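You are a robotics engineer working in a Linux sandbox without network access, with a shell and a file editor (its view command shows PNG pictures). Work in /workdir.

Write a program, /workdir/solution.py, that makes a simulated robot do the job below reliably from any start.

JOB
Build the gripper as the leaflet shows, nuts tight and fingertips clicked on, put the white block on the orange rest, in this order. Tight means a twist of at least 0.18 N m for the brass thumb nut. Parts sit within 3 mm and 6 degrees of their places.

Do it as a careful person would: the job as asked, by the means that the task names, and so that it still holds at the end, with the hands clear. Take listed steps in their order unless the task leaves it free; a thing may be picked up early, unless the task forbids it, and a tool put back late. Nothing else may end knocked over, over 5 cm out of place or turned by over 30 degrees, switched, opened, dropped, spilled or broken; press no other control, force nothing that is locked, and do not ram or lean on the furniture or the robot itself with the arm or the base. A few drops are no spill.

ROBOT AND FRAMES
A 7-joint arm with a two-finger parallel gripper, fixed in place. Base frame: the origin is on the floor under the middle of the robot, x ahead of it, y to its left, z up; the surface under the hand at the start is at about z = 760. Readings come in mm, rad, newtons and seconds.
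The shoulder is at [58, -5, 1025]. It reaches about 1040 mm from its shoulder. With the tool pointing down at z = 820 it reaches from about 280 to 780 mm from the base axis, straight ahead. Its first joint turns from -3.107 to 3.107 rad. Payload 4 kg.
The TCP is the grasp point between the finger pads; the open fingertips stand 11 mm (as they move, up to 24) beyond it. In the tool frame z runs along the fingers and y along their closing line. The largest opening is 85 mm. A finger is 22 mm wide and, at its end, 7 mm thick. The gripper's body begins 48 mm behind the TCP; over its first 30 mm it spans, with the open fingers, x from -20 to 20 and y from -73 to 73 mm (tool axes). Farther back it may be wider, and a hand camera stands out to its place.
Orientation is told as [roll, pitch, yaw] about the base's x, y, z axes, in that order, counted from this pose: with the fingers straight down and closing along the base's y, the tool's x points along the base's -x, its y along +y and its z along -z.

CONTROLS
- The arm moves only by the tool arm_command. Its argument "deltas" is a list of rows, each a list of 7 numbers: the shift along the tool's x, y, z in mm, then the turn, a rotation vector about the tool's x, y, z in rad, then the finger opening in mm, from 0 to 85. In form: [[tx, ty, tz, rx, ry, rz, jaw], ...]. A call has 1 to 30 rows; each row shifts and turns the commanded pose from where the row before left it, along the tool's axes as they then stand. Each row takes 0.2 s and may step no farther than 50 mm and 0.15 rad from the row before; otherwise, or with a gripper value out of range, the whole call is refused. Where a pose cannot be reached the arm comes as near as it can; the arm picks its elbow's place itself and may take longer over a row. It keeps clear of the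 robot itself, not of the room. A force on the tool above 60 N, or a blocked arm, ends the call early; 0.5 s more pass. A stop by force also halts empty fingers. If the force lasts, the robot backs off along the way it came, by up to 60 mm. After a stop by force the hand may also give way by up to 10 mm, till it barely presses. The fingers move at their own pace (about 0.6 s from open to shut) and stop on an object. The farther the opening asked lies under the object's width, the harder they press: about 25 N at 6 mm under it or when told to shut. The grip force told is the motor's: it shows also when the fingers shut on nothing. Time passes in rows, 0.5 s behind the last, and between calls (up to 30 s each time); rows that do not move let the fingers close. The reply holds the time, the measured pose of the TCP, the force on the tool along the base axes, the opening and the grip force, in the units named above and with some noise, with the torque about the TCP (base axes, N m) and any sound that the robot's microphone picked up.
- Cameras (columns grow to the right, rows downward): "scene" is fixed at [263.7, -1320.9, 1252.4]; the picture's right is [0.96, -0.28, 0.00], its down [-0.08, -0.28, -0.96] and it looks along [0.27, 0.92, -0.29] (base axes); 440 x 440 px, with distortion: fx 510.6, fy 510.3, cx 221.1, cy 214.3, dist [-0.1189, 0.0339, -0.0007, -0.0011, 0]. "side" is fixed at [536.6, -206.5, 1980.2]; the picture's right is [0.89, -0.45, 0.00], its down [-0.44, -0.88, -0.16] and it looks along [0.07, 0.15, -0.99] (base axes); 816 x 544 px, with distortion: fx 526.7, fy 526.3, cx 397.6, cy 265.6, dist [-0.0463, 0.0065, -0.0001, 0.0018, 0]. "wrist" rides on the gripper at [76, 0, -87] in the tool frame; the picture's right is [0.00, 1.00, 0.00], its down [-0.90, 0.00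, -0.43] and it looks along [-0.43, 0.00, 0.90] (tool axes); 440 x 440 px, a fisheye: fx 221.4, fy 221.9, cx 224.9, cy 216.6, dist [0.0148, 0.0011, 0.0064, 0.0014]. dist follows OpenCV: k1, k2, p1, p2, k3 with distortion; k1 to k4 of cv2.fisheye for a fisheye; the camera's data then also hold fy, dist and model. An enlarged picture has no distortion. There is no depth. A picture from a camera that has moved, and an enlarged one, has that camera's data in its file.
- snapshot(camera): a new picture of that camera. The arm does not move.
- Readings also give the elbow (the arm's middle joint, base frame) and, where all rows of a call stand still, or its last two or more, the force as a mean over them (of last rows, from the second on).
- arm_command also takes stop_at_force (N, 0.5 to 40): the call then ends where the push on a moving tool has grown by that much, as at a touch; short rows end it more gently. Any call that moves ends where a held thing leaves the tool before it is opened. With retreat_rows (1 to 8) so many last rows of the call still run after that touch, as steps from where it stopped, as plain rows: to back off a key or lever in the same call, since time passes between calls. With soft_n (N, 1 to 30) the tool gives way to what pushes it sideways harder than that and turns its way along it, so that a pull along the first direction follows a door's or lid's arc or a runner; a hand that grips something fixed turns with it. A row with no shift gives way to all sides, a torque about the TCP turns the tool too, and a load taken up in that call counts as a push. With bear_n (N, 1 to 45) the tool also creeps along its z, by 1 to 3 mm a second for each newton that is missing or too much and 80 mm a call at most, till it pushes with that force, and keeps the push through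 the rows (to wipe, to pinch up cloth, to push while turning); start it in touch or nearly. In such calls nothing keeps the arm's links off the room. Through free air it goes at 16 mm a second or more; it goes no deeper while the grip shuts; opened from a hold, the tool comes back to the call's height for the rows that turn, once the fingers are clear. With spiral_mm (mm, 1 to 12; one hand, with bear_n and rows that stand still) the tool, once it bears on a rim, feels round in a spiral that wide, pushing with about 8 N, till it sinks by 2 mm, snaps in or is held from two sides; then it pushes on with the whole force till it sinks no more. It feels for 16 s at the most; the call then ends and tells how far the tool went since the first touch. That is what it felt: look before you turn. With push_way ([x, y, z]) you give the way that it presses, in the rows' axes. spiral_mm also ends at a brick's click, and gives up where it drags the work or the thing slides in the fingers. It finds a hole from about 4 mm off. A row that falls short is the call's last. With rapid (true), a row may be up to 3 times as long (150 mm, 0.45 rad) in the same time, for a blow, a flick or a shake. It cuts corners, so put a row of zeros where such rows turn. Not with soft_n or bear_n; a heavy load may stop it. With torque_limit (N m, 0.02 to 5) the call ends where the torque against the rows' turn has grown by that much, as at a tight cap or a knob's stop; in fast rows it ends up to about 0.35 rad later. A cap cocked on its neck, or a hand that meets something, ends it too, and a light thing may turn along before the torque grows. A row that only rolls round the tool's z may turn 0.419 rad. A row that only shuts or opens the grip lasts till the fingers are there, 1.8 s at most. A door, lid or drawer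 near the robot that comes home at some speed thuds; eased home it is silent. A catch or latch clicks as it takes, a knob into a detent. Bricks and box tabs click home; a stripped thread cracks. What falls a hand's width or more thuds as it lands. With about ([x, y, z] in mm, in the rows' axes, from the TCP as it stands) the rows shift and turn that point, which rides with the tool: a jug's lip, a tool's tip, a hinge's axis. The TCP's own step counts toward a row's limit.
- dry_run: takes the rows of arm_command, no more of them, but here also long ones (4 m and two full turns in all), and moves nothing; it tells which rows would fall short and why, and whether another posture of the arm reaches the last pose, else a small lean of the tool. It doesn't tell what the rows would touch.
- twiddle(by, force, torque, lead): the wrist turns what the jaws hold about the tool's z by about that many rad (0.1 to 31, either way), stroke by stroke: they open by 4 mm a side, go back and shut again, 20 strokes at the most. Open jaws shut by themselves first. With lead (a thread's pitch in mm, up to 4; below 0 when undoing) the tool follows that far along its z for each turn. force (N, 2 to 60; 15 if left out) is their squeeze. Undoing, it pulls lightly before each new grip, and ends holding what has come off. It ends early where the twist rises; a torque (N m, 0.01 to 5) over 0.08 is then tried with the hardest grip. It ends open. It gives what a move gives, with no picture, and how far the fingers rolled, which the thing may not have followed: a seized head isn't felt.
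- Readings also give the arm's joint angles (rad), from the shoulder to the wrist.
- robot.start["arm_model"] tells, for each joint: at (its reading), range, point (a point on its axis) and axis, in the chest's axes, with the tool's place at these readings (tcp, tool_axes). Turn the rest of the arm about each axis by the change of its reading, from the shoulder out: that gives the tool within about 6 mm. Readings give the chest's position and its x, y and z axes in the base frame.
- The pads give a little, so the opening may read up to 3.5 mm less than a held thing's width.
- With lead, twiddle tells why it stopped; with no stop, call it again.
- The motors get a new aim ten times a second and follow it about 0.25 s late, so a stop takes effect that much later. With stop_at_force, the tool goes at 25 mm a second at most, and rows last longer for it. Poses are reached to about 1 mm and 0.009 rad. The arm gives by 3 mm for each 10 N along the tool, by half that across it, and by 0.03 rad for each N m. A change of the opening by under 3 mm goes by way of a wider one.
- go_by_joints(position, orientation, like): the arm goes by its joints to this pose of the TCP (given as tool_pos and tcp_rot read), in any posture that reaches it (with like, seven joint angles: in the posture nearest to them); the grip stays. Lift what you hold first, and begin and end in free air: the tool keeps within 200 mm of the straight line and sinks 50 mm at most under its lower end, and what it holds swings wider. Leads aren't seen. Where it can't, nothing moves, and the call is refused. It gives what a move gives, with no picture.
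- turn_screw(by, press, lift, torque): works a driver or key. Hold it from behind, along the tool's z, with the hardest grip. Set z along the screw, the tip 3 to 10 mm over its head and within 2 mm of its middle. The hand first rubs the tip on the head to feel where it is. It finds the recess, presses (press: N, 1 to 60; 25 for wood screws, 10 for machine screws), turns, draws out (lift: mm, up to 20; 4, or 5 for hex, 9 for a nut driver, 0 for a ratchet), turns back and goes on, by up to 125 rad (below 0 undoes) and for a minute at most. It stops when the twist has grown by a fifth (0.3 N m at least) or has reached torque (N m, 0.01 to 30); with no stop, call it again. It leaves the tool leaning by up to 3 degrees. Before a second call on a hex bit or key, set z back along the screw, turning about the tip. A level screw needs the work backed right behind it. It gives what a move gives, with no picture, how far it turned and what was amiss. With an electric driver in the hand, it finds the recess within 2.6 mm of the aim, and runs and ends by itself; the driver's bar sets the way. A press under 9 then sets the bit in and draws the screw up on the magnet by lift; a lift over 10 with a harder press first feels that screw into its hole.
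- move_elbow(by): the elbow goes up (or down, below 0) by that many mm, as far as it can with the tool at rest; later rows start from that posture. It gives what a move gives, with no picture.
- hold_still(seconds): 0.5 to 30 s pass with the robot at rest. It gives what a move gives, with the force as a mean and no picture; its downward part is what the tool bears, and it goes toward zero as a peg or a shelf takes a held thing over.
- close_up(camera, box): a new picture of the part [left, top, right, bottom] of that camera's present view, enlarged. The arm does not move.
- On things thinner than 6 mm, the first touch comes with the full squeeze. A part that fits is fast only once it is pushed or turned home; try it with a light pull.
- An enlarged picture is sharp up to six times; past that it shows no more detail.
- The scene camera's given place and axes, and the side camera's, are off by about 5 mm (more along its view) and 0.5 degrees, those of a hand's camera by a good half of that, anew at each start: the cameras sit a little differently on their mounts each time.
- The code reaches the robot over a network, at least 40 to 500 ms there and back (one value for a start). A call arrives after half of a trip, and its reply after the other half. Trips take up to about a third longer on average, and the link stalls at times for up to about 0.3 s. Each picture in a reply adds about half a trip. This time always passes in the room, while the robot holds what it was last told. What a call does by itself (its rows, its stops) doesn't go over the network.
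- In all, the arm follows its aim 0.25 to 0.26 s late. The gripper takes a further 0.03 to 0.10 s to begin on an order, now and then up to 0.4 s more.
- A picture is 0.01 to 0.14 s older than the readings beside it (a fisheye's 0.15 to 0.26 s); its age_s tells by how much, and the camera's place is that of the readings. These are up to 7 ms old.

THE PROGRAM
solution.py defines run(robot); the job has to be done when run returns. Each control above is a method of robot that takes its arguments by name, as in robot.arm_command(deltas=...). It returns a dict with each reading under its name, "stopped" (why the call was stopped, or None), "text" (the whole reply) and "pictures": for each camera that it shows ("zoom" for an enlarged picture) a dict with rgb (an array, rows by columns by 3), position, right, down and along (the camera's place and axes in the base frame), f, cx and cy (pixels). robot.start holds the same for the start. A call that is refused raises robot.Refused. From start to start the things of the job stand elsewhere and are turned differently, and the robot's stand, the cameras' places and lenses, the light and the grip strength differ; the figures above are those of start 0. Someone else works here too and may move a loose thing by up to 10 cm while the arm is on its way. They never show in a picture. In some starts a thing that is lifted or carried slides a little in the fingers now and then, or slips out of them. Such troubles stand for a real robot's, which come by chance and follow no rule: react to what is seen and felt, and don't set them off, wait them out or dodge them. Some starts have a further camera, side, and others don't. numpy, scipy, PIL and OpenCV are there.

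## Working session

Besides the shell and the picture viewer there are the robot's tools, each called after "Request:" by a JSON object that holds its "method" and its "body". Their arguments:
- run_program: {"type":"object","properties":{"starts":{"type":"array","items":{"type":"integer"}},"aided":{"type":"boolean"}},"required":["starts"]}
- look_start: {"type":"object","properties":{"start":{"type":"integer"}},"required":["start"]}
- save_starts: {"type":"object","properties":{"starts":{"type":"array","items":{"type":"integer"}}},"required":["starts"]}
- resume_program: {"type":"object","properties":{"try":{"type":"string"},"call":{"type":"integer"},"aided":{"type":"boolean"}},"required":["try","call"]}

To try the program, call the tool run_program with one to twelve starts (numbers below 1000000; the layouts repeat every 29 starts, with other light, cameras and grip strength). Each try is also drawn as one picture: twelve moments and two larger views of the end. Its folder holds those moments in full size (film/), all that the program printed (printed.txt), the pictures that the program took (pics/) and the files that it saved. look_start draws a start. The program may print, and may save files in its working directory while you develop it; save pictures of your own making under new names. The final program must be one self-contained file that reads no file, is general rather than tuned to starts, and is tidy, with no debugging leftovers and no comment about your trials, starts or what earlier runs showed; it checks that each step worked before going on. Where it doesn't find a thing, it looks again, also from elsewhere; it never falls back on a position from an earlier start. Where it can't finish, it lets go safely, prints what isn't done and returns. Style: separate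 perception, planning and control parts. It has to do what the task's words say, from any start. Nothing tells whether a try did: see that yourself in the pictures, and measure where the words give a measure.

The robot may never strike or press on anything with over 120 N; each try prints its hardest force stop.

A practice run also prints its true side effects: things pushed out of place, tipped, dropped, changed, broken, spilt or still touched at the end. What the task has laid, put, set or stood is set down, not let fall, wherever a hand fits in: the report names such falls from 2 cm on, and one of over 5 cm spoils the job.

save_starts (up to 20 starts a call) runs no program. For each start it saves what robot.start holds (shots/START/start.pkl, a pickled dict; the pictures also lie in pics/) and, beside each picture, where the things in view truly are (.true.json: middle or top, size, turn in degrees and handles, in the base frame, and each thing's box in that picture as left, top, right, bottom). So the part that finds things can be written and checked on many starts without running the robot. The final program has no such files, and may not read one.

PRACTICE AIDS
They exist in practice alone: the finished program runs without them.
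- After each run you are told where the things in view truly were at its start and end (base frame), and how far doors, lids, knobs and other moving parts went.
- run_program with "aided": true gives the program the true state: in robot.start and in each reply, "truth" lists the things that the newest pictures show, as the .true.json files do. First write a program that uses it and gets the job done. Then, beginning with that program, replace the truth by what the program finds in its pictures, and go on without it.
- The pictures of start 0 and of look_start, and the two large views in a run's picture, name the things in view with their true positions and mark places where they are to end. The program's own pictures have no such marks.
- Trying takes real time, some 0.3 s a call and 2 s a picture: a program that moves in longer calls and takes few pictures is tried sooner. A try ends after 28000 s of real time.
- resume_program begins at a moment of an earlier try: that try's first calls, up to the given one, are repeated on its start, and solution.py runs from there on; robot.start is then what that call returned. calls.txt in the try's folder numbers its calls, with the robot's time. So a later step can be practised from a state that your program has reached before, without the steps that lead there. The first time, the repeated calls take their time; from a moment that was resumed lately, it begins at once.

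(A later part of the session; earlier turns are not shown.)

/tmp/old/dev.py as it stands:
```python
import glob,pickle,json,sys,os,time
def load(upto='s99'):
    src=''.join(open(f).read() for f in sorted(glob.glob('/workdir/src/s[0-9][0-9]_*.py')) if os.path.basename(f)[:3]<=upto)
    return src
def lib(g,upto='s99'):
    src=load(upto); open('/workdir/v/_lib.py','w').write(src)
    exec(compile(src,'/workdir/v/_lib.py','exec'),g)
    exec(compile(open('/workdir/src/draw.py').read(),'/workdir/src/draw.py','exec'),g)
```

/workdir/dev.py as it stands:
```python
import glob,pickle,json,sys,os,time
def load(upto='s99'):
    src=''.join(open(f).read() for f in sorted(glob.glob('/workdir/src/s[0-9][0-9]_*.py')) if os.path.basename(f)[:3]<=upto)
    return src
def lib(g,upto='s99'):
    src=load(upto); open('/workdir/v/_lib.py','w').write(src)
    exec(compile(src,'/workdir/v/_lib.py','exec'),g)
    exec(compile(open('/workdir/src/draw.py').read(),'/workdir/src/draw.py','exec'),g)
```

```bash
cd /workdir && cat v/h6.py; cat v/log.py | head -150; cat v/sum.py; cat v/ed.py; grep -n "TIGHT\|THREAD_LENGTH\|SNAP_TRAVEL" src/s*.py
```

```text
from vw import *
import re
def wide(view,kind,expected):
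    axes, pivot = view.tool[:3, :3], apply(view.tool, 18 * Z)
    at_pads = block_diag(axes.T, axes.T)
    at_pads[:3, 3:] = axes.T @ np.cross(pivot - middle_of(kind, expected), np.eye(3))
    def fitted(guess, sink_spring, pitch_spring):
        springs = at_pads.T @ np.diag([12, 40, sink_spring, 3e4, pitch_spring, 1.5e4]) @ at_pads
        return judged([view], kind, fit_pose([view], kind.solid, guess, 2.0, springs=springs), by_colour=False)
    out=[]
    for sink in (0,2.5,5,8):
      for pitch in np.arange(-.32,.33,.08):
        out.append((fitted(shifted(turned_about(expected, axes[:, 1] * pitch, pivot), -sink * way_out(view.tool)), 2, 1e3),sink,pitch))
    return max(out,key=lambda o:o[0].grade)
runs=sorted(glob.glob('runs/031*'))+sorted(glob.glob('runs/030*'))
for r in runs[int(sys.argv[1])::2]:
    for m in re.finditer(r'  hand v(\d+) g([0-9.]+) d \[(.*?)\] r \[(.*?)\]',open(r+'/log.txt').read()):
        g=float(m[2]); d=np.array(m[3].split(),float); rr=np.array(m[4].split(),float)
        if g>0.58 and length(d)<2.5 and abs(rr[1])<3: continue
        v=getv(os.path.basename(r),int(m[1])); k=KN[v.S['load'][0]]; e=v.tool@v.S['load'][1]
        s,sink,pitch=wide(v,k,e); R=v.tool[:3,:3].T
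        if s.grade>g+0.04 or length(d)>=2.5 or abs(rr[1])>=3 or s.grade<0.45:
            print(r[5:8],r[-3:],'v'+m[1],k.name[-8:],'g%.2f'%g,d,'p%.0f'%rr[1],'-> g%.2f'%s.grade,R@(middle_of(k,s.frame)-middle_of(k,e)),'p%.0f'%((R@turn_vector(s.frame[:3,:3]@e[:3,:3].T))[1]/DEG),'*' if s.grade>g+0.07 else '',flush=True)

# ---- dev wrapper: logging, checkpoints, resume
import builtins,traceback
LOG=open('log.txt','w'); np.set_printoptions(precision=1,suppress=True,linewidth=220,sign=' ')
def log(*a): LOG.write(' '.join(map(str,a))+'\n'); LOG.flush()
def print(*a):
    log("!!",*a)
    if not str(a[0]).startswith("Setback"): builtins.print(str(a[0])[:90])
KN={k.name:k for k in KINDS}
TN={'servo':'gripper servo','gear arm with seven teeth':'gear arm','gear arm with six teeth':'gear arm','link':'finger link','left finger':'gripper finger','right finger':'gripper finger','spacer':'nylon spacer','cover':'gear cover','thumb nut':'brass thumb nut','fingertip':'fingertip','white block':'white block'}
G=dict(n=0,truth=[],views=0,b=None)
os.makedirs('vw',exist_ok=True)
def sh(k): return k.name.replace('gear arm with ','').replace(' teeth','')
def terr(kind,frame):
    c=[t for t in G['truth'] or [] if t['name']==TN[kind.name]]
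    if not c: return ''
    t=min(c,key=lambda t:length(middle_of(kind,frame)-t['centre']))
    return 'err%s tilt%s'%(middle_of(kind,frame)-t['centre'],t.get('tilt'))
def sg(s): return '%s g%.2f %s t%.0f %s'%(sh(s.kind),s.grade,middle_of(s.kind,s.frame).round(),angle_between(s.frame[:3,2],Z)/DEG,terr(s.kind,s.frame))
def diff(a,b,kind=None):
    p=kind.solid.centre if kind else np.zeros(3)
    return 'd%s r%s'%(a[:3,:3].T@(apply(b,p)-apply(a,p)),turn_vector(a[:3,:3].T@b[:3,:3])/DEG)
class Proxy:
    def __init__(s,r): s.r=r; s.start=r.start; s.Refused=r.Refused
    def __getattr__(s,name):
        f=getattr(s.r,name)
        def g(**k):
            G['n']+=1
            try: r=f(**k)
            except s.Refused as e:
                log('   #%d refused'%G['n'],name,e)
                if name=='go_by_joints':
                    a=G['b'].arm; log('     from',a.pose[:3,3],np.array(a.reading['tcp_rot'])/DEG,a.joints/DEG,'to',np.array(k['position']),np.array(k['orientation'])/DEG,np.array(k.get('like',0))/DEG)
                raise
            if isinstance(r,dict):
                if r.get('truth') and name=='close_up': G['truth']=r['truth']
                opts={a:b for a,b in k.items() if a not in('deltas','position','orientation','like','box','camera')}
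                extra={a:b for a,b in r.items() if a not in STD and not a.startswith('stopped')}
                if name!='close_up': G['last']=(name,k.get('deltas'))
                if name!='close_up' and (r.get('stopped') or extra or (opts and name!='hold_still' and 'stop_at_force' not in k)):
                    log('   #%d'%G['n'],name[:7],opts,'z%.1f'%r['tool_pos'][2],'F',np.array(r['contact_force']),'Tz %.2f'%r['torque'][2],'w%.1f g%.0f'%(r['width'],r['grip_force']),(r.get('stopped') or '').replace('the force on the tool changed by as much as was asked','FORCE')[:(24 if 'stop_at_force' in k else 300)],extra or '')
            return r
        return g
STD={'mean force',"joints allow a turn about the tool's z of",'stopped in row','clock','tool_pos','tcp_rot','contact_force','torque','width','grip_force','joint angles','elbow','chest position','chest axes','stopped','text','pictures','truth'}
def hook(obj,name,after):
    f=obj[name] if isinstance(obj,dict) else getattr(obj,name)
    def g(*a,**k):
        t0=time.process_time(); r=f(*a,**k); G['dt']=time.process_time()-t0; after(r,*a,**k); return r
    obj.__setitem__(name,g) if isinstance(obj,dict) else setattr(obj,name,g)
def _zoom(v,cam,*a,**k):
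    G['views']+=1; v.n=G['views']; b=G['b']
    pickle.dump(dict(jpg=cv2.imencode('.png',v.rgb)[1],f=v.f,cx=v.middle[0],cy=v.middle[1],told=v.told,mount=cam.mount,tool=v.tool,width=cam.arm.width,truth=G['truth'],state=state(b),call=G['n']),open('vw/%d.pkl'%v.n,'wb'))
def state(b):
    e=lambda l:[(s.kind.name,)+tuple(s[1:]) for s in l]
    return dict(jig=b.bench.jig,tz=b.bench.ground.table_z,slabs=[(None if s is MAT else 'B' if s is BOARD else s.high,f) for s,f in b.bench.ground.slabs],seated=e(b.bench.seated),glimpsed=e(b.bench.glimpsed),examined=e(b.bench.examined),load=b.handler.load and e([b.handler.load])[0],aim=b.arm.aim,jaw=b.arm.jaw,mount=b.scout.camera.mount,seats=b.scout.camera._seats[-60:],n=G['n'],tumbled=[k.name for k in b.bench.tumbled])
def restore(b,S):
    d=lambda l:[Sighting(KN[s[0]],*s[1:]) for s in l]
    B=b.bench; B.jig=S['jig']; B.ground.table_z=S['tz']; B.ground.slabs=[(MAT if h is None else BOARD if isinstance(h,str) else slab_shape(2*h[0],2*h[1],h[2]),f) for h,f in S['slabs']]
    B.seated,B.glimpsed,B.examined=d(S['seated']),d(S['glimpsed']),d(S['examined']); same=length(np.subtract(S['pos'],b.arm.reading['tool_pos']))<1; b.arm.aim=S['aim'] if same else b.arm.pose; b.arm.jaw=S['jaw'] if same else b.arm.width; b.scout.camera.mount=S['mount']; b.scout.camera._seats=S['seats']; G['n']=S['n']; B.tumbled={KN[k] for k in S.get('tumbled',[])}
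hook(Camera,'zoom',_zoom)
AIM=open('aim.txt','w')
def _aim(r,a,*x,**k):
    e=inverse(a.aim)@a.pose; AIM.write('%d %s %s %s %s\n'%(G['n'],G['last'][0][:5],k or '',a.pose[:3,3]-a.aim[:3,3],turn_vector(e)/DEG)); AIM.flush()
for n_ in ('follow','swing_to','set_jaw'): hook(Arm,n_,_aim)
g_=globals()
hook(g_,'calibrate',lambda r,v,*a,**k:log('cal',r[1][:3,3],'%.2f'%(heading(r[1][:3,0])/DEG),r[0][:3,3],[round(float(support([x],JIG,r[1])),2) for x in v]))
hook(g_,'identify',lambda r,v,*a,**k:log('  id v%d'%v[0].n,sg(r),'%.0fs'%G['dt']))
hook(g_,'find_in_hand',lambda r,v,k,e:log('  hand v%d g%.2f'%(v.n,r.grade),'d',v.tool[:3,:3].T@(middle_of(k,r.frame)-middle_of(k,e)),'r',v.tool[:3,:3].T@turn_vector(r.frame[:3,:3]@e[:3,:3].T)/DEG,terr(k,r.frame),'aim',diff(G['b'].arm.aim,v.tool)))
hook(Scout,'survey',lambda r,s,*a,**k:log('survey v%d'%G['views'],'; '.join('%s %.2f'%(sh(x.kind),x.grade) for x in s.bench.glimpsed+s.bench.examined),[2*c[0].high for c in s.bench.cartons()]))
hook(Scout,'confirm',lambda r,s,p:log('  confirm v%d'%G['views'],diff(p.frame,r@p.frame,p.kind),terr(p.kind,r@p.frame)))
hook(Scout,'inspect',lambda r,s,k,seat:log('  inspect v%d g%.2f'%(G['views']-1,r.grade),diff(seat,r.frame,k),terr(k,r.frame)))
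def _cy(cy): return 'None' if not cy else '%.1f(g%.1f s%.1f e%.1f) w%.0f o%.0f/%.0f lean %.0f/%.0f %.0fs'%(cy.cost,cy.grip.cost,cy.start.cost,cy.end.cost,cy.grip.width,cy.start.opening,cy.end.opening,lean_of(cy.start.frame@cy.grip.tool)/DEG,lean_of(cy.end.frame@cy.grip.tool)/DEG,G['dt'])
hook(Planner,'to_seat',lambda r,*a:log('  to_seat',_cy(r)))
hook(Planner,'to_mat',lambda r,*a:log('  to_mat',_cy(r)))
hook(Handler,'take',lambda r,b,p,c:log('  took w%.1f g%.0f'%(b.arm.width,b.arm.reading['grip_force'])))
_complete=Builder.complete
def complete(b,step):
    k=len(b.bench.seated); S=state(b); S['start']=G['start']; S['pos']=b.arm.reading['tool_pos']; S['clock']=b.arm.reading['clock']
    pickle.dump(S,open('state%d.pkl'%k,'wb')); log('STEP',k,sh(step.kind),'call',G['n'],'clock %.0f real %.0f cpu %.0f'%(b.arm.reading['clock'],time.time()-G['t0'],time.process_time()))
    if k>=G.get('stop',99): raise Setback('dev stop')
    return _complete(b,step)
Builder.complete=complete
hook(Handler,'slide_down',lambda r,h,goal:log('  slide',h.arm.pose[:3,3]-h.tool_for(goal)[:3,3],'F',np.array(h.arm.reading['contact_force'])))
hook(Handler,'steer_to',lambda r,h,t:log('  steer',h.arm.pose[:3,3]-t[:3,3]))
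hook(Handler,'click_on',lambda r,h,g:log('  clicked',h.arm.pose[:3,3]-h.tool_for(g)[:3,3]))
hook(g_,'misfit',lambda r,*a:r>0.5 and log('  misfit %.2f'%r))
hook(Handler,'nudge',lambda r,h,s:log('  nudge',s,'F',np.array(h.arm.reading['contact_force'])))
if os.path.exists('/workdir/v/NONUT'):
    Builder.tighten=lambda b,step:b.scout.inspect(NUT,b.bench.jig@step.seat)
hook(Planner,'push',lambda r,p,k,f,j:log('  push',r and (apply(inverse(j),r[0][:3,3]),j[:3,:3].T@r[1]),'%.0fs'%G['dt']))
hook(Planner,'sidestep',lambda r,*a:log('  sidestep',r))
hook(g_,'find_on_jig',lambda r,v,*a:log('  onjig v%d'%v[0].n,'; '.join(sg(x) for x in r[:3])))
if os.path.exists('/workdir/v/DROP'):
    _go=Pilot.go; RNG=np.random.default_rng(); RATE=float(open('/workdir/v/DROP').read())
    def go(p,goal,load=None):
        a=p.arm
        if load and length((goal-a.aim)[:2,3])>60 and max(lean_of(a.aim),lean_of(goal))<32*DEG and RNG.random()<(0.6 if load.kind is BLOCK else RATE) and G.get('dropped')!=len(p.bench.seated):
            G['dropped']=len(p.bench.seated)
            path=p.airspace(33).low_path(a.aim,a.joints,goal,p.body(load)); k=RNG.integers(1,len(path)+1)
            a.move(path[:k]); j=a.jaw; a.set_jaw(a.width+10); a.set_jaw(j); a.rest()
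            log('  DROP',apply(inverse(p.bench.jig),middle_of(load.kind,a.pose@load.in_tool)))
            raise Setback('forced')
        return _go(p,goal,load)
    Pilot.go=go
_init,_prepare,_run=Builder.__init__,Builder.prepare,run
def init(b,robot): _init(b,robot); G['b']=b
def prepare(b): restore(b,G['S']) if 'S' in G else _prepare(b)
Builder.__init__,Builder.prepare=init,prepare
def run(robot):
    G['t0']=time.time(); P=Proxy(robot)
    if robot.start.get('clock',99)>5:
        f=open('/workdir/v/resume.txt').read().split(); G['S']=pickle.load(open('/workdir/runs/%s/state%s.pkl'%tuple(f[:2]),'rb')); log('resume',f)
        if len(f)>2: G['stop']=int(f[2])
        P.start=dict(G['S']['start'],**{k:v for k,v in robot.start.items() if k!='pictures'})
        if 'tool_pos' not in robot.start: P.start.update(robot.hold_still(seconds=0.5)); P.start['pictures']=G['S']['start']['pictures']
    G['start']={k:v for k,v in P.start.items() if k!='truth'}; G['start']['pictures']={'wrist':P.start['pictures']['wrist']}
    try: _run(P)
    except Exception: log(traceback.format_exc()); raise
    log('END call',G['n'],'clock %.0f real %.0f cpu %.0f'%(G['b'].arm.reading['clock'],time.time()-G['t0'],time.process_time()))
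import re,glob,sys,numpy as np
for f in sorted(glob.glob('/workdir/runs/%s*/log.txt'%sys.argv[1]),key=lambda f:int(f.split('start')[1].split('/')[0])):
    s=open(f).read(); L=s.splitlines(); step=''; out=[]; tr={}
    for l in L:
        if l.startswith('STEP'): step=l.split()[1]
        if l.startswith('  steer'): tr[step]=tr.get(step,0)+1
        if l.startswith('!!') and 'is built' not in l: out.append(step+':'+l.split(': ',1)[-1][:28])
        if 'Traceback' in l: out.append('CRASH')
        if 'refused' in l and not l.startswith('!!'): out.append(step+':ref')
    print(f.split('/')[-2][4:],re.sub(r'.*END ','',L[-1])[:44],'mat',s.count('  took')-15,'retry',{k:v for k,v in tr.items() if v>1},' | '.join(out)[:330])
def sub(path,pairs):
    s=open(path).read()
    for a,b in pairs:
        assert s.count(a)==1,(path,a[:60],s.count(a))
        s=s.replace(a,b)
    open(path,'w').write(s)
def between(path,a,b):
    s=open(path).read(); i=s.index(a); return s[i:s.index(b,i)] if b else s[i:]
src/s15_shapes.py:6:TABLE_Z, GROOVE_Z, THREAD_LENGTH, SNAP_TRAVEL, TIGHT = 760.0, 11.1, 6.5, 5.0, 0.25
src/s70_arm.py:100:        reply = self.call("twiddle", by=31, force=15, torque=TIGHT, lead=1.0)
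src/s85_job.py:101:            return shifted(bench.jig @ step.seat, THREAD_LENGTH * (step.kind is NUT) * Z)
src/s85_job.py:113:            handler.insert(shifted(goal, SNAP_TRAVEL * Z), step.travel - SNAP_TRAVEL)
src/s85_job.py:118:        handler.insert(goal, step.travel - THREAD_LENGTH * (kind is NUT))
```

```bash
cd /workdir && ls runs | tail -14; grep -h -i "twiddle\|tighten" runs/031_start1{00,02,05}/log.txt | cut -c1-330 | head -60
```

```text
030_start46
030_start47
031_start100
031_start101
031_start102
031_start103
031_start104
031_start105
031_start106
031_start107
031_start108
031_start109
031_start110
031_start111
   #774 twiddle {'by': 31, 'force': 15, 'torque': 0.25, 'lead': 1.0} z861.5 F [-0.3  0.4  0.7] Tz 0.01 w38.8 g0  {'fingers rolled': 16.232, 'strokes': 6}
   #776 twiddle {'by': 31, 'force': 15, 'torque': 0.25, 'lead': 1.0} z860.3 F [ 0.2  0.4 -0.1] Tz -0.03 w38.4 g0  {'fingers rolled': 15.708, 'strokes': 6}
   #778 twiddle {'by': 31, 'force': 15, 'torque': 0.25, 'lead': 1.0} z859.9 F [ 0.3  1.1  0.4] Tz -0.02 w38.4 g0  {'fingers rolled': 7.557, 'strokes': 7}
   #780 twiddle {'by': 31, 'force': 15, 'torque': 0.25, 'lead': 1.0} z862.0 F [ 0.9  0.3  0.1] Tz 0.02 w38.4 g0  {'fingers rolled': 7.47, 'strokes': 8}
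!! Setback in tightening the thumb nut: it is not tight on the cover yet.
   #798 twiddle {'by': 31, 'force': 15, 'torque': 0.25, 'lead': 1.0} z857.8 F [-0.4  0.2 -0.1] Tz 0.03 w39.5 g0  {'fingers rolled': 8.988, 'strokes': 10}
   #800 twiddle {'by': 31, 'force': 15, 'torque': 0.25, 'lead': 1.0} z858.0 F [ 0.8 -0.4 -0.5] Tz 0.02 w38.9 g0 the twist at the wrist rose to the torque asked for {'fingers rolled': 7.156, 'strokes': 8}
   #850 twiddle {'by': 31, 'force': 15, 'torque': 0.25, 'lead': 1.0} z861.4 F [ 0.3  0.7  0.3] Tz 0.02 w39.8 g0  {'fingers rolled': 16.406, 'strokes': 6}
   #852 twiddle {'by': 31, 'force': 15, 'torque': 0.25, 'lead': 1.0} z860.2 F [ 0.  -0.5  0.1] Tz 0.00 w39.8 g0  {'fingers rolled': 15.708, 'strokes': 6}
   #854 twiddle {'by': 31, 'force': 15, 'torque': 0.25, 'lead': 1.0} z859.5 F [-0.3 -1.3  0.6] Tz 0.00 w39.9 g0 the twist at the wrist rose to the torque asked for {'fingers rolled': 5.62, 'strokes': 4}
   #614 twiddle {'by': 31, 'force': 15, 'torque': 0.25, 'lead': 1.0} z860.8 F [-0.3  0.3 -0.2] Tz 0.04 w38.1 g0  {'fingers rolled': 16.232, 'strokes': 6}
   #616 twiddle {'by': 31, 'force': 15, 'torque': 0.25, 'lead': 1.0} z858.4 F [ 0.4  0.  -0.3] Tz 0.00 w38.1 g0  {'fingers rolled': 15.708, 'strokes': 6}
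   #618 twiddle {'by': 31, 'force': 15, 'torque': 0.25, 'lead': 1.0} z857.3 F [ 0.2  0.4  0.4] Tz -0.01 w38.1 g0 the twist at the wrist rose to the torque asked for {'fingers rolled': 5.603, 'strokes': 4}
   #669 twiddle {'by': 31, 'force': 15, 'torque': 0.25, 'lead': 1.0} z861.4 F [-0.2 -0.3 -0.1] Tz 0.00 w38.8 g0  {'fingers rolled': 16.406, 'strokes': 6}
   #671 twiddle {'by': 31, 'force': 15, 'torque': 0.25, 'lead': 1.0} z860.0 F [ 0.3  0.2  1. ] Tz -0.04 w38.4 g0  {'fingers rolled': 15.708, 'strokes': 6}
   #673 twiddle {'by': 31, 'force': 15, 'torque': 0.25, 'lead': 1.0} z859.3 F [-0.2  0.2  0.6] Tz -0.03 w38.1 g0 the twist at the wrist rose to the torque asked for {'fingers rolled': 5.603, 'strokes': 4}
   #587 twiddle {'by': 31, 'force': 15, 'torque': 0.25, 'lead': 1.0} z860.8 F [ 1.   0.4 -0.1] Tz -0.01 w38.6 g0  {'fingers rolled': 16.232, 'strokes': 6}
   #589 twiddle {'by': 31, 'force': 15, 'torque': 0.25, 'lead': 1.0} z858.7 F [ 0.  -0.2 -0.3] Tz -0.02 w38.6 g0  {'fingers rolled': 15.708, 'strokes': 6}
   #591 twiddle {'by': 31, 'force': 15, 'torque': 0.25, 'lead': 1.0} z858.0 F [-0.3  0.   0.5] Tz -0.01 w37.9 g0 the twist at the wrist rose to the torque asked for {'fingers rolled': 5.603, 'strokes': 4}
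   #632 twiddle {'by': 31, 'force': 15, 'torque': 0.25, 'lead': 1.0} z859.6 F [ 0.3 -0.1 -0.1] Tz -0.01 w38.0 g0  {'fingers rolled': 16.406, 'strokes': 6}
   #634 twiddle {'by': 31, 'force': 15, 'torque': 0.25, 'lead': 1.0} z857.8 F [-0.2 -0.7 -0.1] Tz 0.00 w38.0 g0  {'fingers rolled': 15.708, 'strokes': 6}
   #636 twiddle {'by': 31, 'force': 15, 'torque': 0.25, 'lead': 1.0} z856.6 F [-0.4  0.2  0.1] Tz 0.00 w38.0 g0 the twist at the wrist rose to the torque asked for {'fingers rolled': 5.62, 'strokes': 4}
```

```bash
cd /workdir && for d in runs/031_start1*; do echo "== $d $(grep -m1 'took' $d/log.txt)"; grep -h "twiddle\|tightening" $d/log.txt | sed -e "s/{'by': 31, 'force': 15, 'torque': 0.25, 'lead': 1.0}//; s/F \[.*\] Tz//; s/the twist at the wrist rose to the torque asked for/TIGHT/; s/'fingers rolled'/r/; s/'strokes'/s/" | cut -c1-110; done; grep -n "NUT\b" src/s15_shapes.py; grep -n "def tip_reach" -A8 src/*.py; grep -n "def easy_yaw" -A10 src/*.py
```

```text
== runs/031_start100   took w20.0 g20
   #774 twiddle  z861.5  0.01 w38.8 g0  {r: 16.232, s: 6}
   #776 twiddle  z860.3  -0.03 w38.4 g0  {r: 15.708, s: 6}
   #778 twiddle  z859.9  -0.02 w38.4 g0  {r: 7.557, s: 7}
   #780 twiddle  z862.0  0.02 w38.4 g0  {r: 7.47, s: 8}
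!! Setback in tightening the thumb nut: it is not tight on the cover yet.
   #798 twiddle  z857.8  0.03 w39.5 g0  {r: 8.988, s: 10}
   #800 twiddle  z858.0  0.02 w38.9 g0 TIGHT {r: 7.156, s: 8}
   #850 twiddle  z861.4  0.02 w39.8 g0  {r: 16.406, s: 6}
   #852 twiddle  z860.2  0.00 w39.8 g0  {r: 15.708, s: 6}
   #854 twiddle  z859.5  0.00 w39.9 g0 TIGHT {r: 5.62, s: 4}
== runs/031_start101   took w19.9 g24
   #581 twiddle  z861.6  -0.02 w38.7 g0  {r: 15.882, s: 6}
   #583 twiddle  z859.4  0.00 w39.1 g0  {r: 15.708, s: 6}
   #585 twiddle  z858.4  0.01 w39.7 g0 TIGHT {r: 6.51, s: 5}
   #632 twiddle  z860.6  0.00 w38.5 g0  {r: 16.057, s: 6}
   #634 twiddle  z858.3  0.01 w38.5 g0  {r: 15.708, s: 6}
   #636 twiddle  z857.6  -0.01 w38.5 g0 TIGHT {r: 5.62, s: 4}
== runs/031_start102   took w40.0 g44
   #614 twiddle  z860.8  0.04 w38.1 g0  {r: 16.232, s: 6}
   #616 twiddle  z858.4  0.00 w38.1 g0  {r: 15.708, s: 6}
   #618 twiddle  z857.3  -0.01 w38.1 g0 TIGHT {r: 5.603, s: 4}
   #669 twiddle  z861.4  0.00 w38.8 g0  {r: 16.406, s: 6}
   #671 twiddle  z860.0  -0.04 w38.4 g0  {r: 15.708, s: 6}
   #673 twiddle  z859.3  -0.03 w38.1 g0 TIGHT {r: 5.603, s: 4}
== runs/031_start103   took w19.8 g21
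   #418 twiddle  z861.1  -0.04 w39.6 g0  {r: 16.057, s: 6}
   #420 twiddle  z858.6  -0.02 w38.5 g0  {r: 15.708, s: 6}
   #422 twiddle  z858.1  0.02 w38.7 g0 TIGHT {r: 6.51, s: 5}
   #491 twiddle  z861.1  0.01 w38.4 g0  {r: 16.232, s: 6}
   #493 twiddle  z858.8  0.01 w38.4 g0  {r: 15.708, s: 6}
   #495 twiddle  z860.1  0.03 w59.0 g0  {r: 10.123, s: 6}
   #497 twiddle  z852.5  -0.02 w39.3 g0 TIGHT {r: 0.681, s: 4}
== runs/031_start104   took w20.3 g23
   #545 twiddle  z860.8  -0.02 w39.5 g0  {r: 16.057, s: 6}
   #547 twiddle  z859.2  -0.02 w38.5 g0  {r: 15.708, s: 6}
   #549 twiddle  z858.2  0.01 w38.5 g0  {r: 7.47, s: 6}
   #551 twiddle  z858.5  0.03 w38.5 g0  {r: 6.266, s: 9}
!! Setback in tightening the thumb nut: it is not tight on the cover yet.
   #570 twiddle  z856.1  0.02 w38.4 g0 TIGHT {r: 0.035, s: 2}
   #619 twiddle  z860.9  -0.01 w38.7 g0  {r: 16.232, s: 6}
   #621 twiddle  z858.9  0.02 w39.6 g0  {r: 15.708, s: 6}
   #623 twiddle  z858.7  0.00 w38.9 g0 TIGHT {r: 11.38, s: 8}
== runs/031_start105   took w39.9 g41
   #587 twiddle  z860.8  -0.01 w38.6 g0  {r: 16.232, s: 6}
   #589 twiddle  z858.7  -0.02 w38.6 g0  {r: 15.708, s: 6}
   #591 twiddle  z858.0  -0.01 w37.9 g0 TIGHT {r: 5.603, s: 4}
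   #632 twiddle  z859.6  -0.01 w38.0 g0  {r: 16.406, s: 6}
   #634 twiddle  z857.8  0.00 w38.0 g0  {r: 15.708, s: 6}
   #636 twiddle  z856.6  0.00 w38.0 g0 TIGHT {r: 5.62, s: 4}
== runs/031_start106   took w53.8 g23
   #554 twiddle  z859.9  -0.02 w39.1 g0  {r: 16.232, s: 6}
   #556 twiddle  z858.6  0.01 w39.1 g0  {r: 15.533, s: 6}
   #558 twiddle  z857.9  0.00 w39.7 g0  {r: 7.47, s: 6}
   #560 twiddle  z858.4  0.01 w38.8 g0 TIGHT {r: 3.142, s: 8}
   #608 twiddle  z861.0  -0.03 w38.5 g0  {r: 16.406, s: 6}
   #610 twiddle  z859.1  0.00 w38.5 g0  {r: 15.708, s: 6}
   #612 twiddle  z858.2  0.03 w38.7 g0 TIGHT {r: 6.597, s: 8}
== runs/031_start107   took w20.2 g23
   #484 twiddle  z860.7  0.00 w38.2 g0  {r: 15.882, s: 6}
   #486 twiddle  z859.0  0.03 w38.2 g0  {r: 15.708, s: 6}
   #488 twiddle  z857.8  0.01 w38.2 g0 TIGHT {r: 6.51, s: 5}
   #563 twiddle  z860.4  -0.01 w38.5 g0  {r: 16.057, s: 6}
   #565 twiddle  z858.5  -0.03 w38.5 g0  {r: 15.708, s: 6}
   #567 twiddle  z858.0  0.02 w38.5 g0 TIGHT {r: 5.812, s: 4}
== runs/031_start108   took w40.0 g41
   #505 twiddle  z861.1  0.01 w38.5 g0  {r: 16.232, s: 6}
   #507 twiddle  z860.0  -0.03 w38.1 g0  {r: 15.708, s: 6}
   #509 twiddle  z859.1  0.02 w38.3 g0 TIGHT {r: 5.62, s: 4}
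   #557 twiddle  z860.8  0.02 w38.0 g0  {r: 16.406, s: 6}
   #559 twiddle  z859.0  0.01 w38.0 g0  {r: 15.708, s: 6}
   #561 twiddle  z858.2  -0.02 w38.4 g0 TIGHT {r: 5.603, s: 4}
== runs/031_start109   took w20.0 g35
   #509 twiddle  z860.6  0.00 w38.3 g0  {r: 16.057, s: 6}
   #511 twiddle  z858.4  -0.02 w38.3 g0  {r: 15.708, s: 6}
   #513 twiddle  z858.3  -0.01 w38.3 g0 TIGHT {r: 6.283, s: 5}
   #560 twiddle  z861.0  0.00 w38.4 g0  {r: 16.232, s: 6}
   #562 twiddle  z859.8  -0.01 w38.4 g0  {r: 15.708, s: 6}
   #564 twiddle  z859.2  0.01 w38.4 g0 TIGHT {r: 5.62, s: 4}
== runs/031_start110   took w40.0 g37
   #623 twiddle  z861.0  0.02 w38.4 g0  {r: 15.882, s: 6}
   #625 twiddle  z860.1  0.01 w38.4 g0  {r: 15.708, s: 6}
   #627 twiddle  z859.6  0.00 w38.4 g0 TIGHT {r: 6.51, s: 5}
   #676 twiddle  z860.9  -0.01 w38.4 g0  {r: 16.057, s: 6}
   #678 twiddle  z860.2  0.00 w39.2 g0  {r: 15.708, s: 6}
   #680 twiddle  z859.8  0.02 w38.5 g0 TIGHT {r: 6.301, s: 5}
== runs/031_start111   took w20.1 g32
   #511 twiddle  z861.3  -0.01 w38.5 g0  {r: 15.882, s: 6}
   #513 twiddle  z858.8  0.02 w38.5 g0  {r: 15.708, s: 6}
   #515 twiddle  z858.6  0.07 w38.5 g0 TIGHT {r: 6.51, s: 5}
   #571 twiddle  z860.3  0.00 w38.8 g0  {r: 16.232, s: 6}
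   #573 twiddle  z858.7  -0.01 w38.8 g0  {r: 15.708, s: 6}
   #575 twiddle  z858.2  -0.01 w39.0 g0 TIGHT {r: 6.301, s: 5}
174:NUT = Kind("thumb nut", nut_shape(), "brass", [Pinch(pose((0, 0, 9.5)), 25.5, 3.5, 5.5)],
192:         *(Step(NUT, flat_pose(STUD[0], side * STUD[1], DECK_Z), 17) for side in (1, -1)),
src/s15_shapes.py:205:def tip_reach(opening):
src/s15_shapes.py-206-    """How far the fingertips stand beyond the TCP."""
src/s15_shapes.py-207-    return np.sqrt(57.15 ** 2 - (opening / 2 - 5.5) ** 2) - 32.95
src/s15_shapes.py-208-
src/s15_shapes.py-209-
src/s15_shapes.py-210-def hand_boxes(opening, closed_to=None):
src/s15_shapes.py-211-    """The hand as boxes (low corner, high corner) in the tool frame; the first two are the pads.
src/s15_shapes.py-212-
src/s15_shapes.py-213-    With closed_to, the pads' boxes reach as far down as the pads come on their way to that width.
src/s50_reach.py:27:    def easy_yaw(self, point):
src/s50_reach.py-28-        """The tool's yaw that leaves the last joint in the middle of its range."""
src/s50_reach.py-29-        return self.azimuth(point) + np.pi
src/s50_reach.py-30-
src/s50_reach.py-31-    def _wrist(self, tool):
src/s50_reach.py-32-        return tool[..., :3, 3] - WRIST_LENGTH * tool[..., :3, 2] - self.shoulder
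src/s50_reach.py-33-
src/s50_reach.py-34-    def joints(self, tool):
src/s50_reach.py-35-        """Approximate joint angles for a tool pose, or for a stack of them."""
src/s50_reach.py-36-        wrist = self._wrist(tool)
src/s50_reach.py-37-        span, azimuth = np.linalg.norm(wrist, axis=-1), np.arctan2(wrist[..., 1], wrist[..., 0])
```

```bash
cd /workdir && sed -n '/^STEP 12/,$p' runs/031_start105/log.txt | cut -c1-200; grep -n "def yaw_of" -A4 src/*.py; grep -n "def way_out" -A5 src/*.py; cat v/vw.py | head -40
```

```text
STEP 12 fingertip call 644 clock 1644 real 2653 cpu 166
  inspect v145 g0.77 d[-0.6 -2.6 -0. ] r[ 0.   0.  -3.9] 
  id v147 fingertip g0.76 [ 320.   35.  768.] t0  1s
  to_seat 0.3(g0.0 s0.3 e0.0) w22 o33/29 lean 0/0 1s
  confirm v149 d[-0.1  0.1 -0. ] r[-0.   0.  -0.1] 
  took w21.8 g42
  hand v150 g0.77 d [-0.7 -0.2 -0.4] r [ 0.   0.1 -0.2]  aim d[ 0.3  0.4 -0.2] r[-0.1 -0.1  0.1]
  steer [-0.5  0.1 -0.7]
   #672 arm_com {'stop_at_force': 5} z866.0 F [-0.8 -0.2  0.7] Tz 0.03 w21.8 g42 stopped in row 6: FORCE; 
  slide [ 1.2  0.5 -0.4] F [-1.2 -1.2  8. ]
  hand v151 g0.68 d [ 0.1 -0.1  0.1] r [ 0.   0.2 -0. ]  aim d[ 0.7  1.4 -3.3] r[-0.1 -0.1 -0.1]
   #681 arm_com {} z860.5 F [-0.7  1.3  8.3] Tz -0.06 w21.8 g42  {'heard': 'snap'}
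  clicked [ 0.2 -0.6  0.8]
  nudge [ 4.9 -1.5 -0.8] F [-0.4 -0.2  0.7]
  inspect v152 g0.46 d[ 0.5  2.3  0. ] r[-0.  -0.   0.5] 
  to_seat 0.0(g0.0 s0.0 e0.0) w22 o33/29 lean 0/0 0s
  misfit 1.01
  confirm v154 d[ 0.2  2.4 -0. ] r[-0. -0. -1.] 
  nudge [ 2.8 -1.1 -0. ] F [-2.7 -0.7  0.9]
  inspect v155 g0.37 d[ 0.4  2.2  0. ] r[-0.  -0.   1.1] 
  to_seat 0.0(g0.0 s0.0 e0.0) w22 o33/29 lean 0/0 0s
STEP 13 fingertip call 705 clock 1746 real 2861 cpu 174
  inspect v157 g0.72 d[-0.1 -0.3 -0. ] r[ 0. -0.  0.] 
  id v159 fingertip g0.71 [ 555. -265.  768.] t0  2s
  to_seat 0.2(g0.2 s0.0 e0.0) w30 o41/37 lean 0/0 0s
  confirm v161 d[ 0.1  0.4 -0. ] r[ 0. -0. -0.] 
  took w29.8 g42
  hand v162 g0.81 d [-0.3  0.   0.8] r [ 0.  -1.3 -0. ]  aim d[ 0.  -0.5 -0.4] r[-0.1  0.1 -0.1]
  steer [ 0.4 -0.1 -0.5]
  slide [ 0.  -0.7  0.1] F [ 0.7  0.3  4.6]
  hand v163 g0.82 d [-0.  -0.  -0.1] r [-0.  -0.2  0.1]  aim d[ 0.1  0.1 -1.2] r[ 0.1 -0.2 -0.2]
   #735 arm_com {} z858.3 F [-1.3  0.1  8.1] Tz -0.01 w29.8 g42  {'heard': 'snap'}
  clicked [ 0.8 -0.6 -0. ]
  nudge [-0.4  0.4  0. ] F [-0.5 -0.1  0.2]
  inspect v164 g0.64 d[-0.9  0.4  0. ] r[-0.  0. -0.] 
  to_seat 0.0(g0.0 s0.0 e0.0) w22 o33/29 lean 0/0 0s
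STEP 14 white block call 745 clock 1811 real 2992 cpu 179
  to_seat 0.1(g0.0 s0.0 e0.1) w24 o36/32 lean 0/0 0s
  confirm v166 d[-0.3  0.1 -0. ] r[-0.  0.  0.] 
  took w21.6 g8
  hand v167 g0.85 d [-0.  -0.3  0.1] r [-0.1  0.1 -1. ]  aim d[-0.1  0.1 -0.1] r[-0.1  0.1 -0. ]
  steer [-0.5  0.2 -0.4]
  slide [-0.1  0.3  0.1] F [-1.1  1.5  3.2]
  hand v168 g0.89 d [-0.2 -0.1 -0.2] r [-0.  -0.2 -0. ]  aim d[ 0.6  0.5 -1.4] r[-0.2  0.2 -0.1]
  inspect v169 g0.84 d[-0.3  0.6  0. ] r[ 0.   0.  -0.5] 
!! The gripper is built and the block is on its rest.
END call 772 clock 1860 real 3129 cpu 182
src/base.py:50:def yaw_of(R): return np.arctan2(-R[0,1],R[1,1])
src/base.py-51-def travel(a,p,R,jaw=None):
src/base.py-52-    """go with the yaw wound so that joint 7 stays in range"""
src/base.py-53-    p=np.array(p,float)
src/base.py-54-    j7=a.last['joint angles'][6]
--
src/s50_reach.py:6:def yaw_of(tool):
src/s50_reach.py-7-    """The tool's turn about the vertical, with its lean taken out (0: closing along the base's y)."""
src/s50_reach.py-8-    return np.arctan2(-tool[..., 1, 0] - tool[..., 0, 1], tool[..., 1, 1] - tool[..., 0, 0])
src/s50_reach.py-9-
src/s50_reach.py-10-
src/s55_grasp.py:36:def way_out(tool):
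src/s55_grasp.py-37-    """The direction between the pads that points most nearly up."""
src/s55_grasp.py-38-    return unit(Z - tool[2, 1] * tool[:3, 1])
src/s55_grasp.py-39-
src/s55_grasp.py-40-
src/s55_grasp.py-41-@lru_cache(maxsize=None)
import dev; from dev import *; dev.lib(globals())
np.set_printoptions(precision=1,suppress=True,linewidth=200)
KN={k.name:k for k in KINDS}
def getv(run,n):
    run=glob.glob('/workdir/runs/'+run+'*')[0] if not os.path.isdir('/workdir/runs/'+run) else '/workdir/runs/'+run
    z=pickle.load(open('%s/vw/%d.pkl'%(run,n),'rb')); S=z['state']; t=z['told']
    B=Bench(); d=lambda l:[Sighting(KN[s[0]],*s[1:]) for s in l]
    B.jig=S['jig']; B.ground.table_z=S['tz']; B.ground.slabs=[(MAT if h is None else BOARD if isinstance(h,str) else slab_shape(2*h[0],2*h[1],h[2]),f) for h,f in S['slabs']]
    B.seated,B.glimpsed,B.examined=d(S['seated']),d(S['glimpsed']),d(S['examined'])
    v=View(dict(rgb=cv2.imdecode(z['jpg'],1),f=z['f'],cx=z['cx'],cy=z['cy'],position=t[:3,3],right=t[:3,0],down=t[:3,1],along=t[:3,2]),z['mount'],B.assembly()+B.cartons())
    v.tool=z['tool']; v.blockers.append((hand_shape(int(round(z['width']))),v.tool)); v.B=B; v.S=S; v.truth=z['truth']; v.n=n
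    return v
if __name__=='__main__':
    ims=[]; k=float(os.environ.get('K',1))
    for a in sys.argv[2:]:
        run,n=(a.split(':') if ':' in a else (sys.argv[1],a)); n=n.rstrip('r'); v=getv(run,int(n)); B=v.B
        items=[(p.kind.solid,p.frame) for p in B.glimpsed+B.examined]
        if v.S['load']: items.append((KN[v.S['load'][0]].solid,v.tool@v.S['load'][1]))
        elif B.jig is not None and len(B.seated)<len(STEPS) and length((v.tool[:3,3]-B.jig[:3,3])[:2])<170: items.append((STEPS[len(B.seated)].kind.solid,B.jig@STEPS[len(B.seated)].seat))
        im=overlay(v,[] if a.endswith('r') else items,k=1); s=480*k/max(im.shape[:2]); ims.append(label(cv2.resize(im,None,fx=s,fy=s,interpolation=cv2.INTER_AREA),a))
    sheet(ims,min(len(ims),int(os.environ.get('N',3))),'v/a.png')
```

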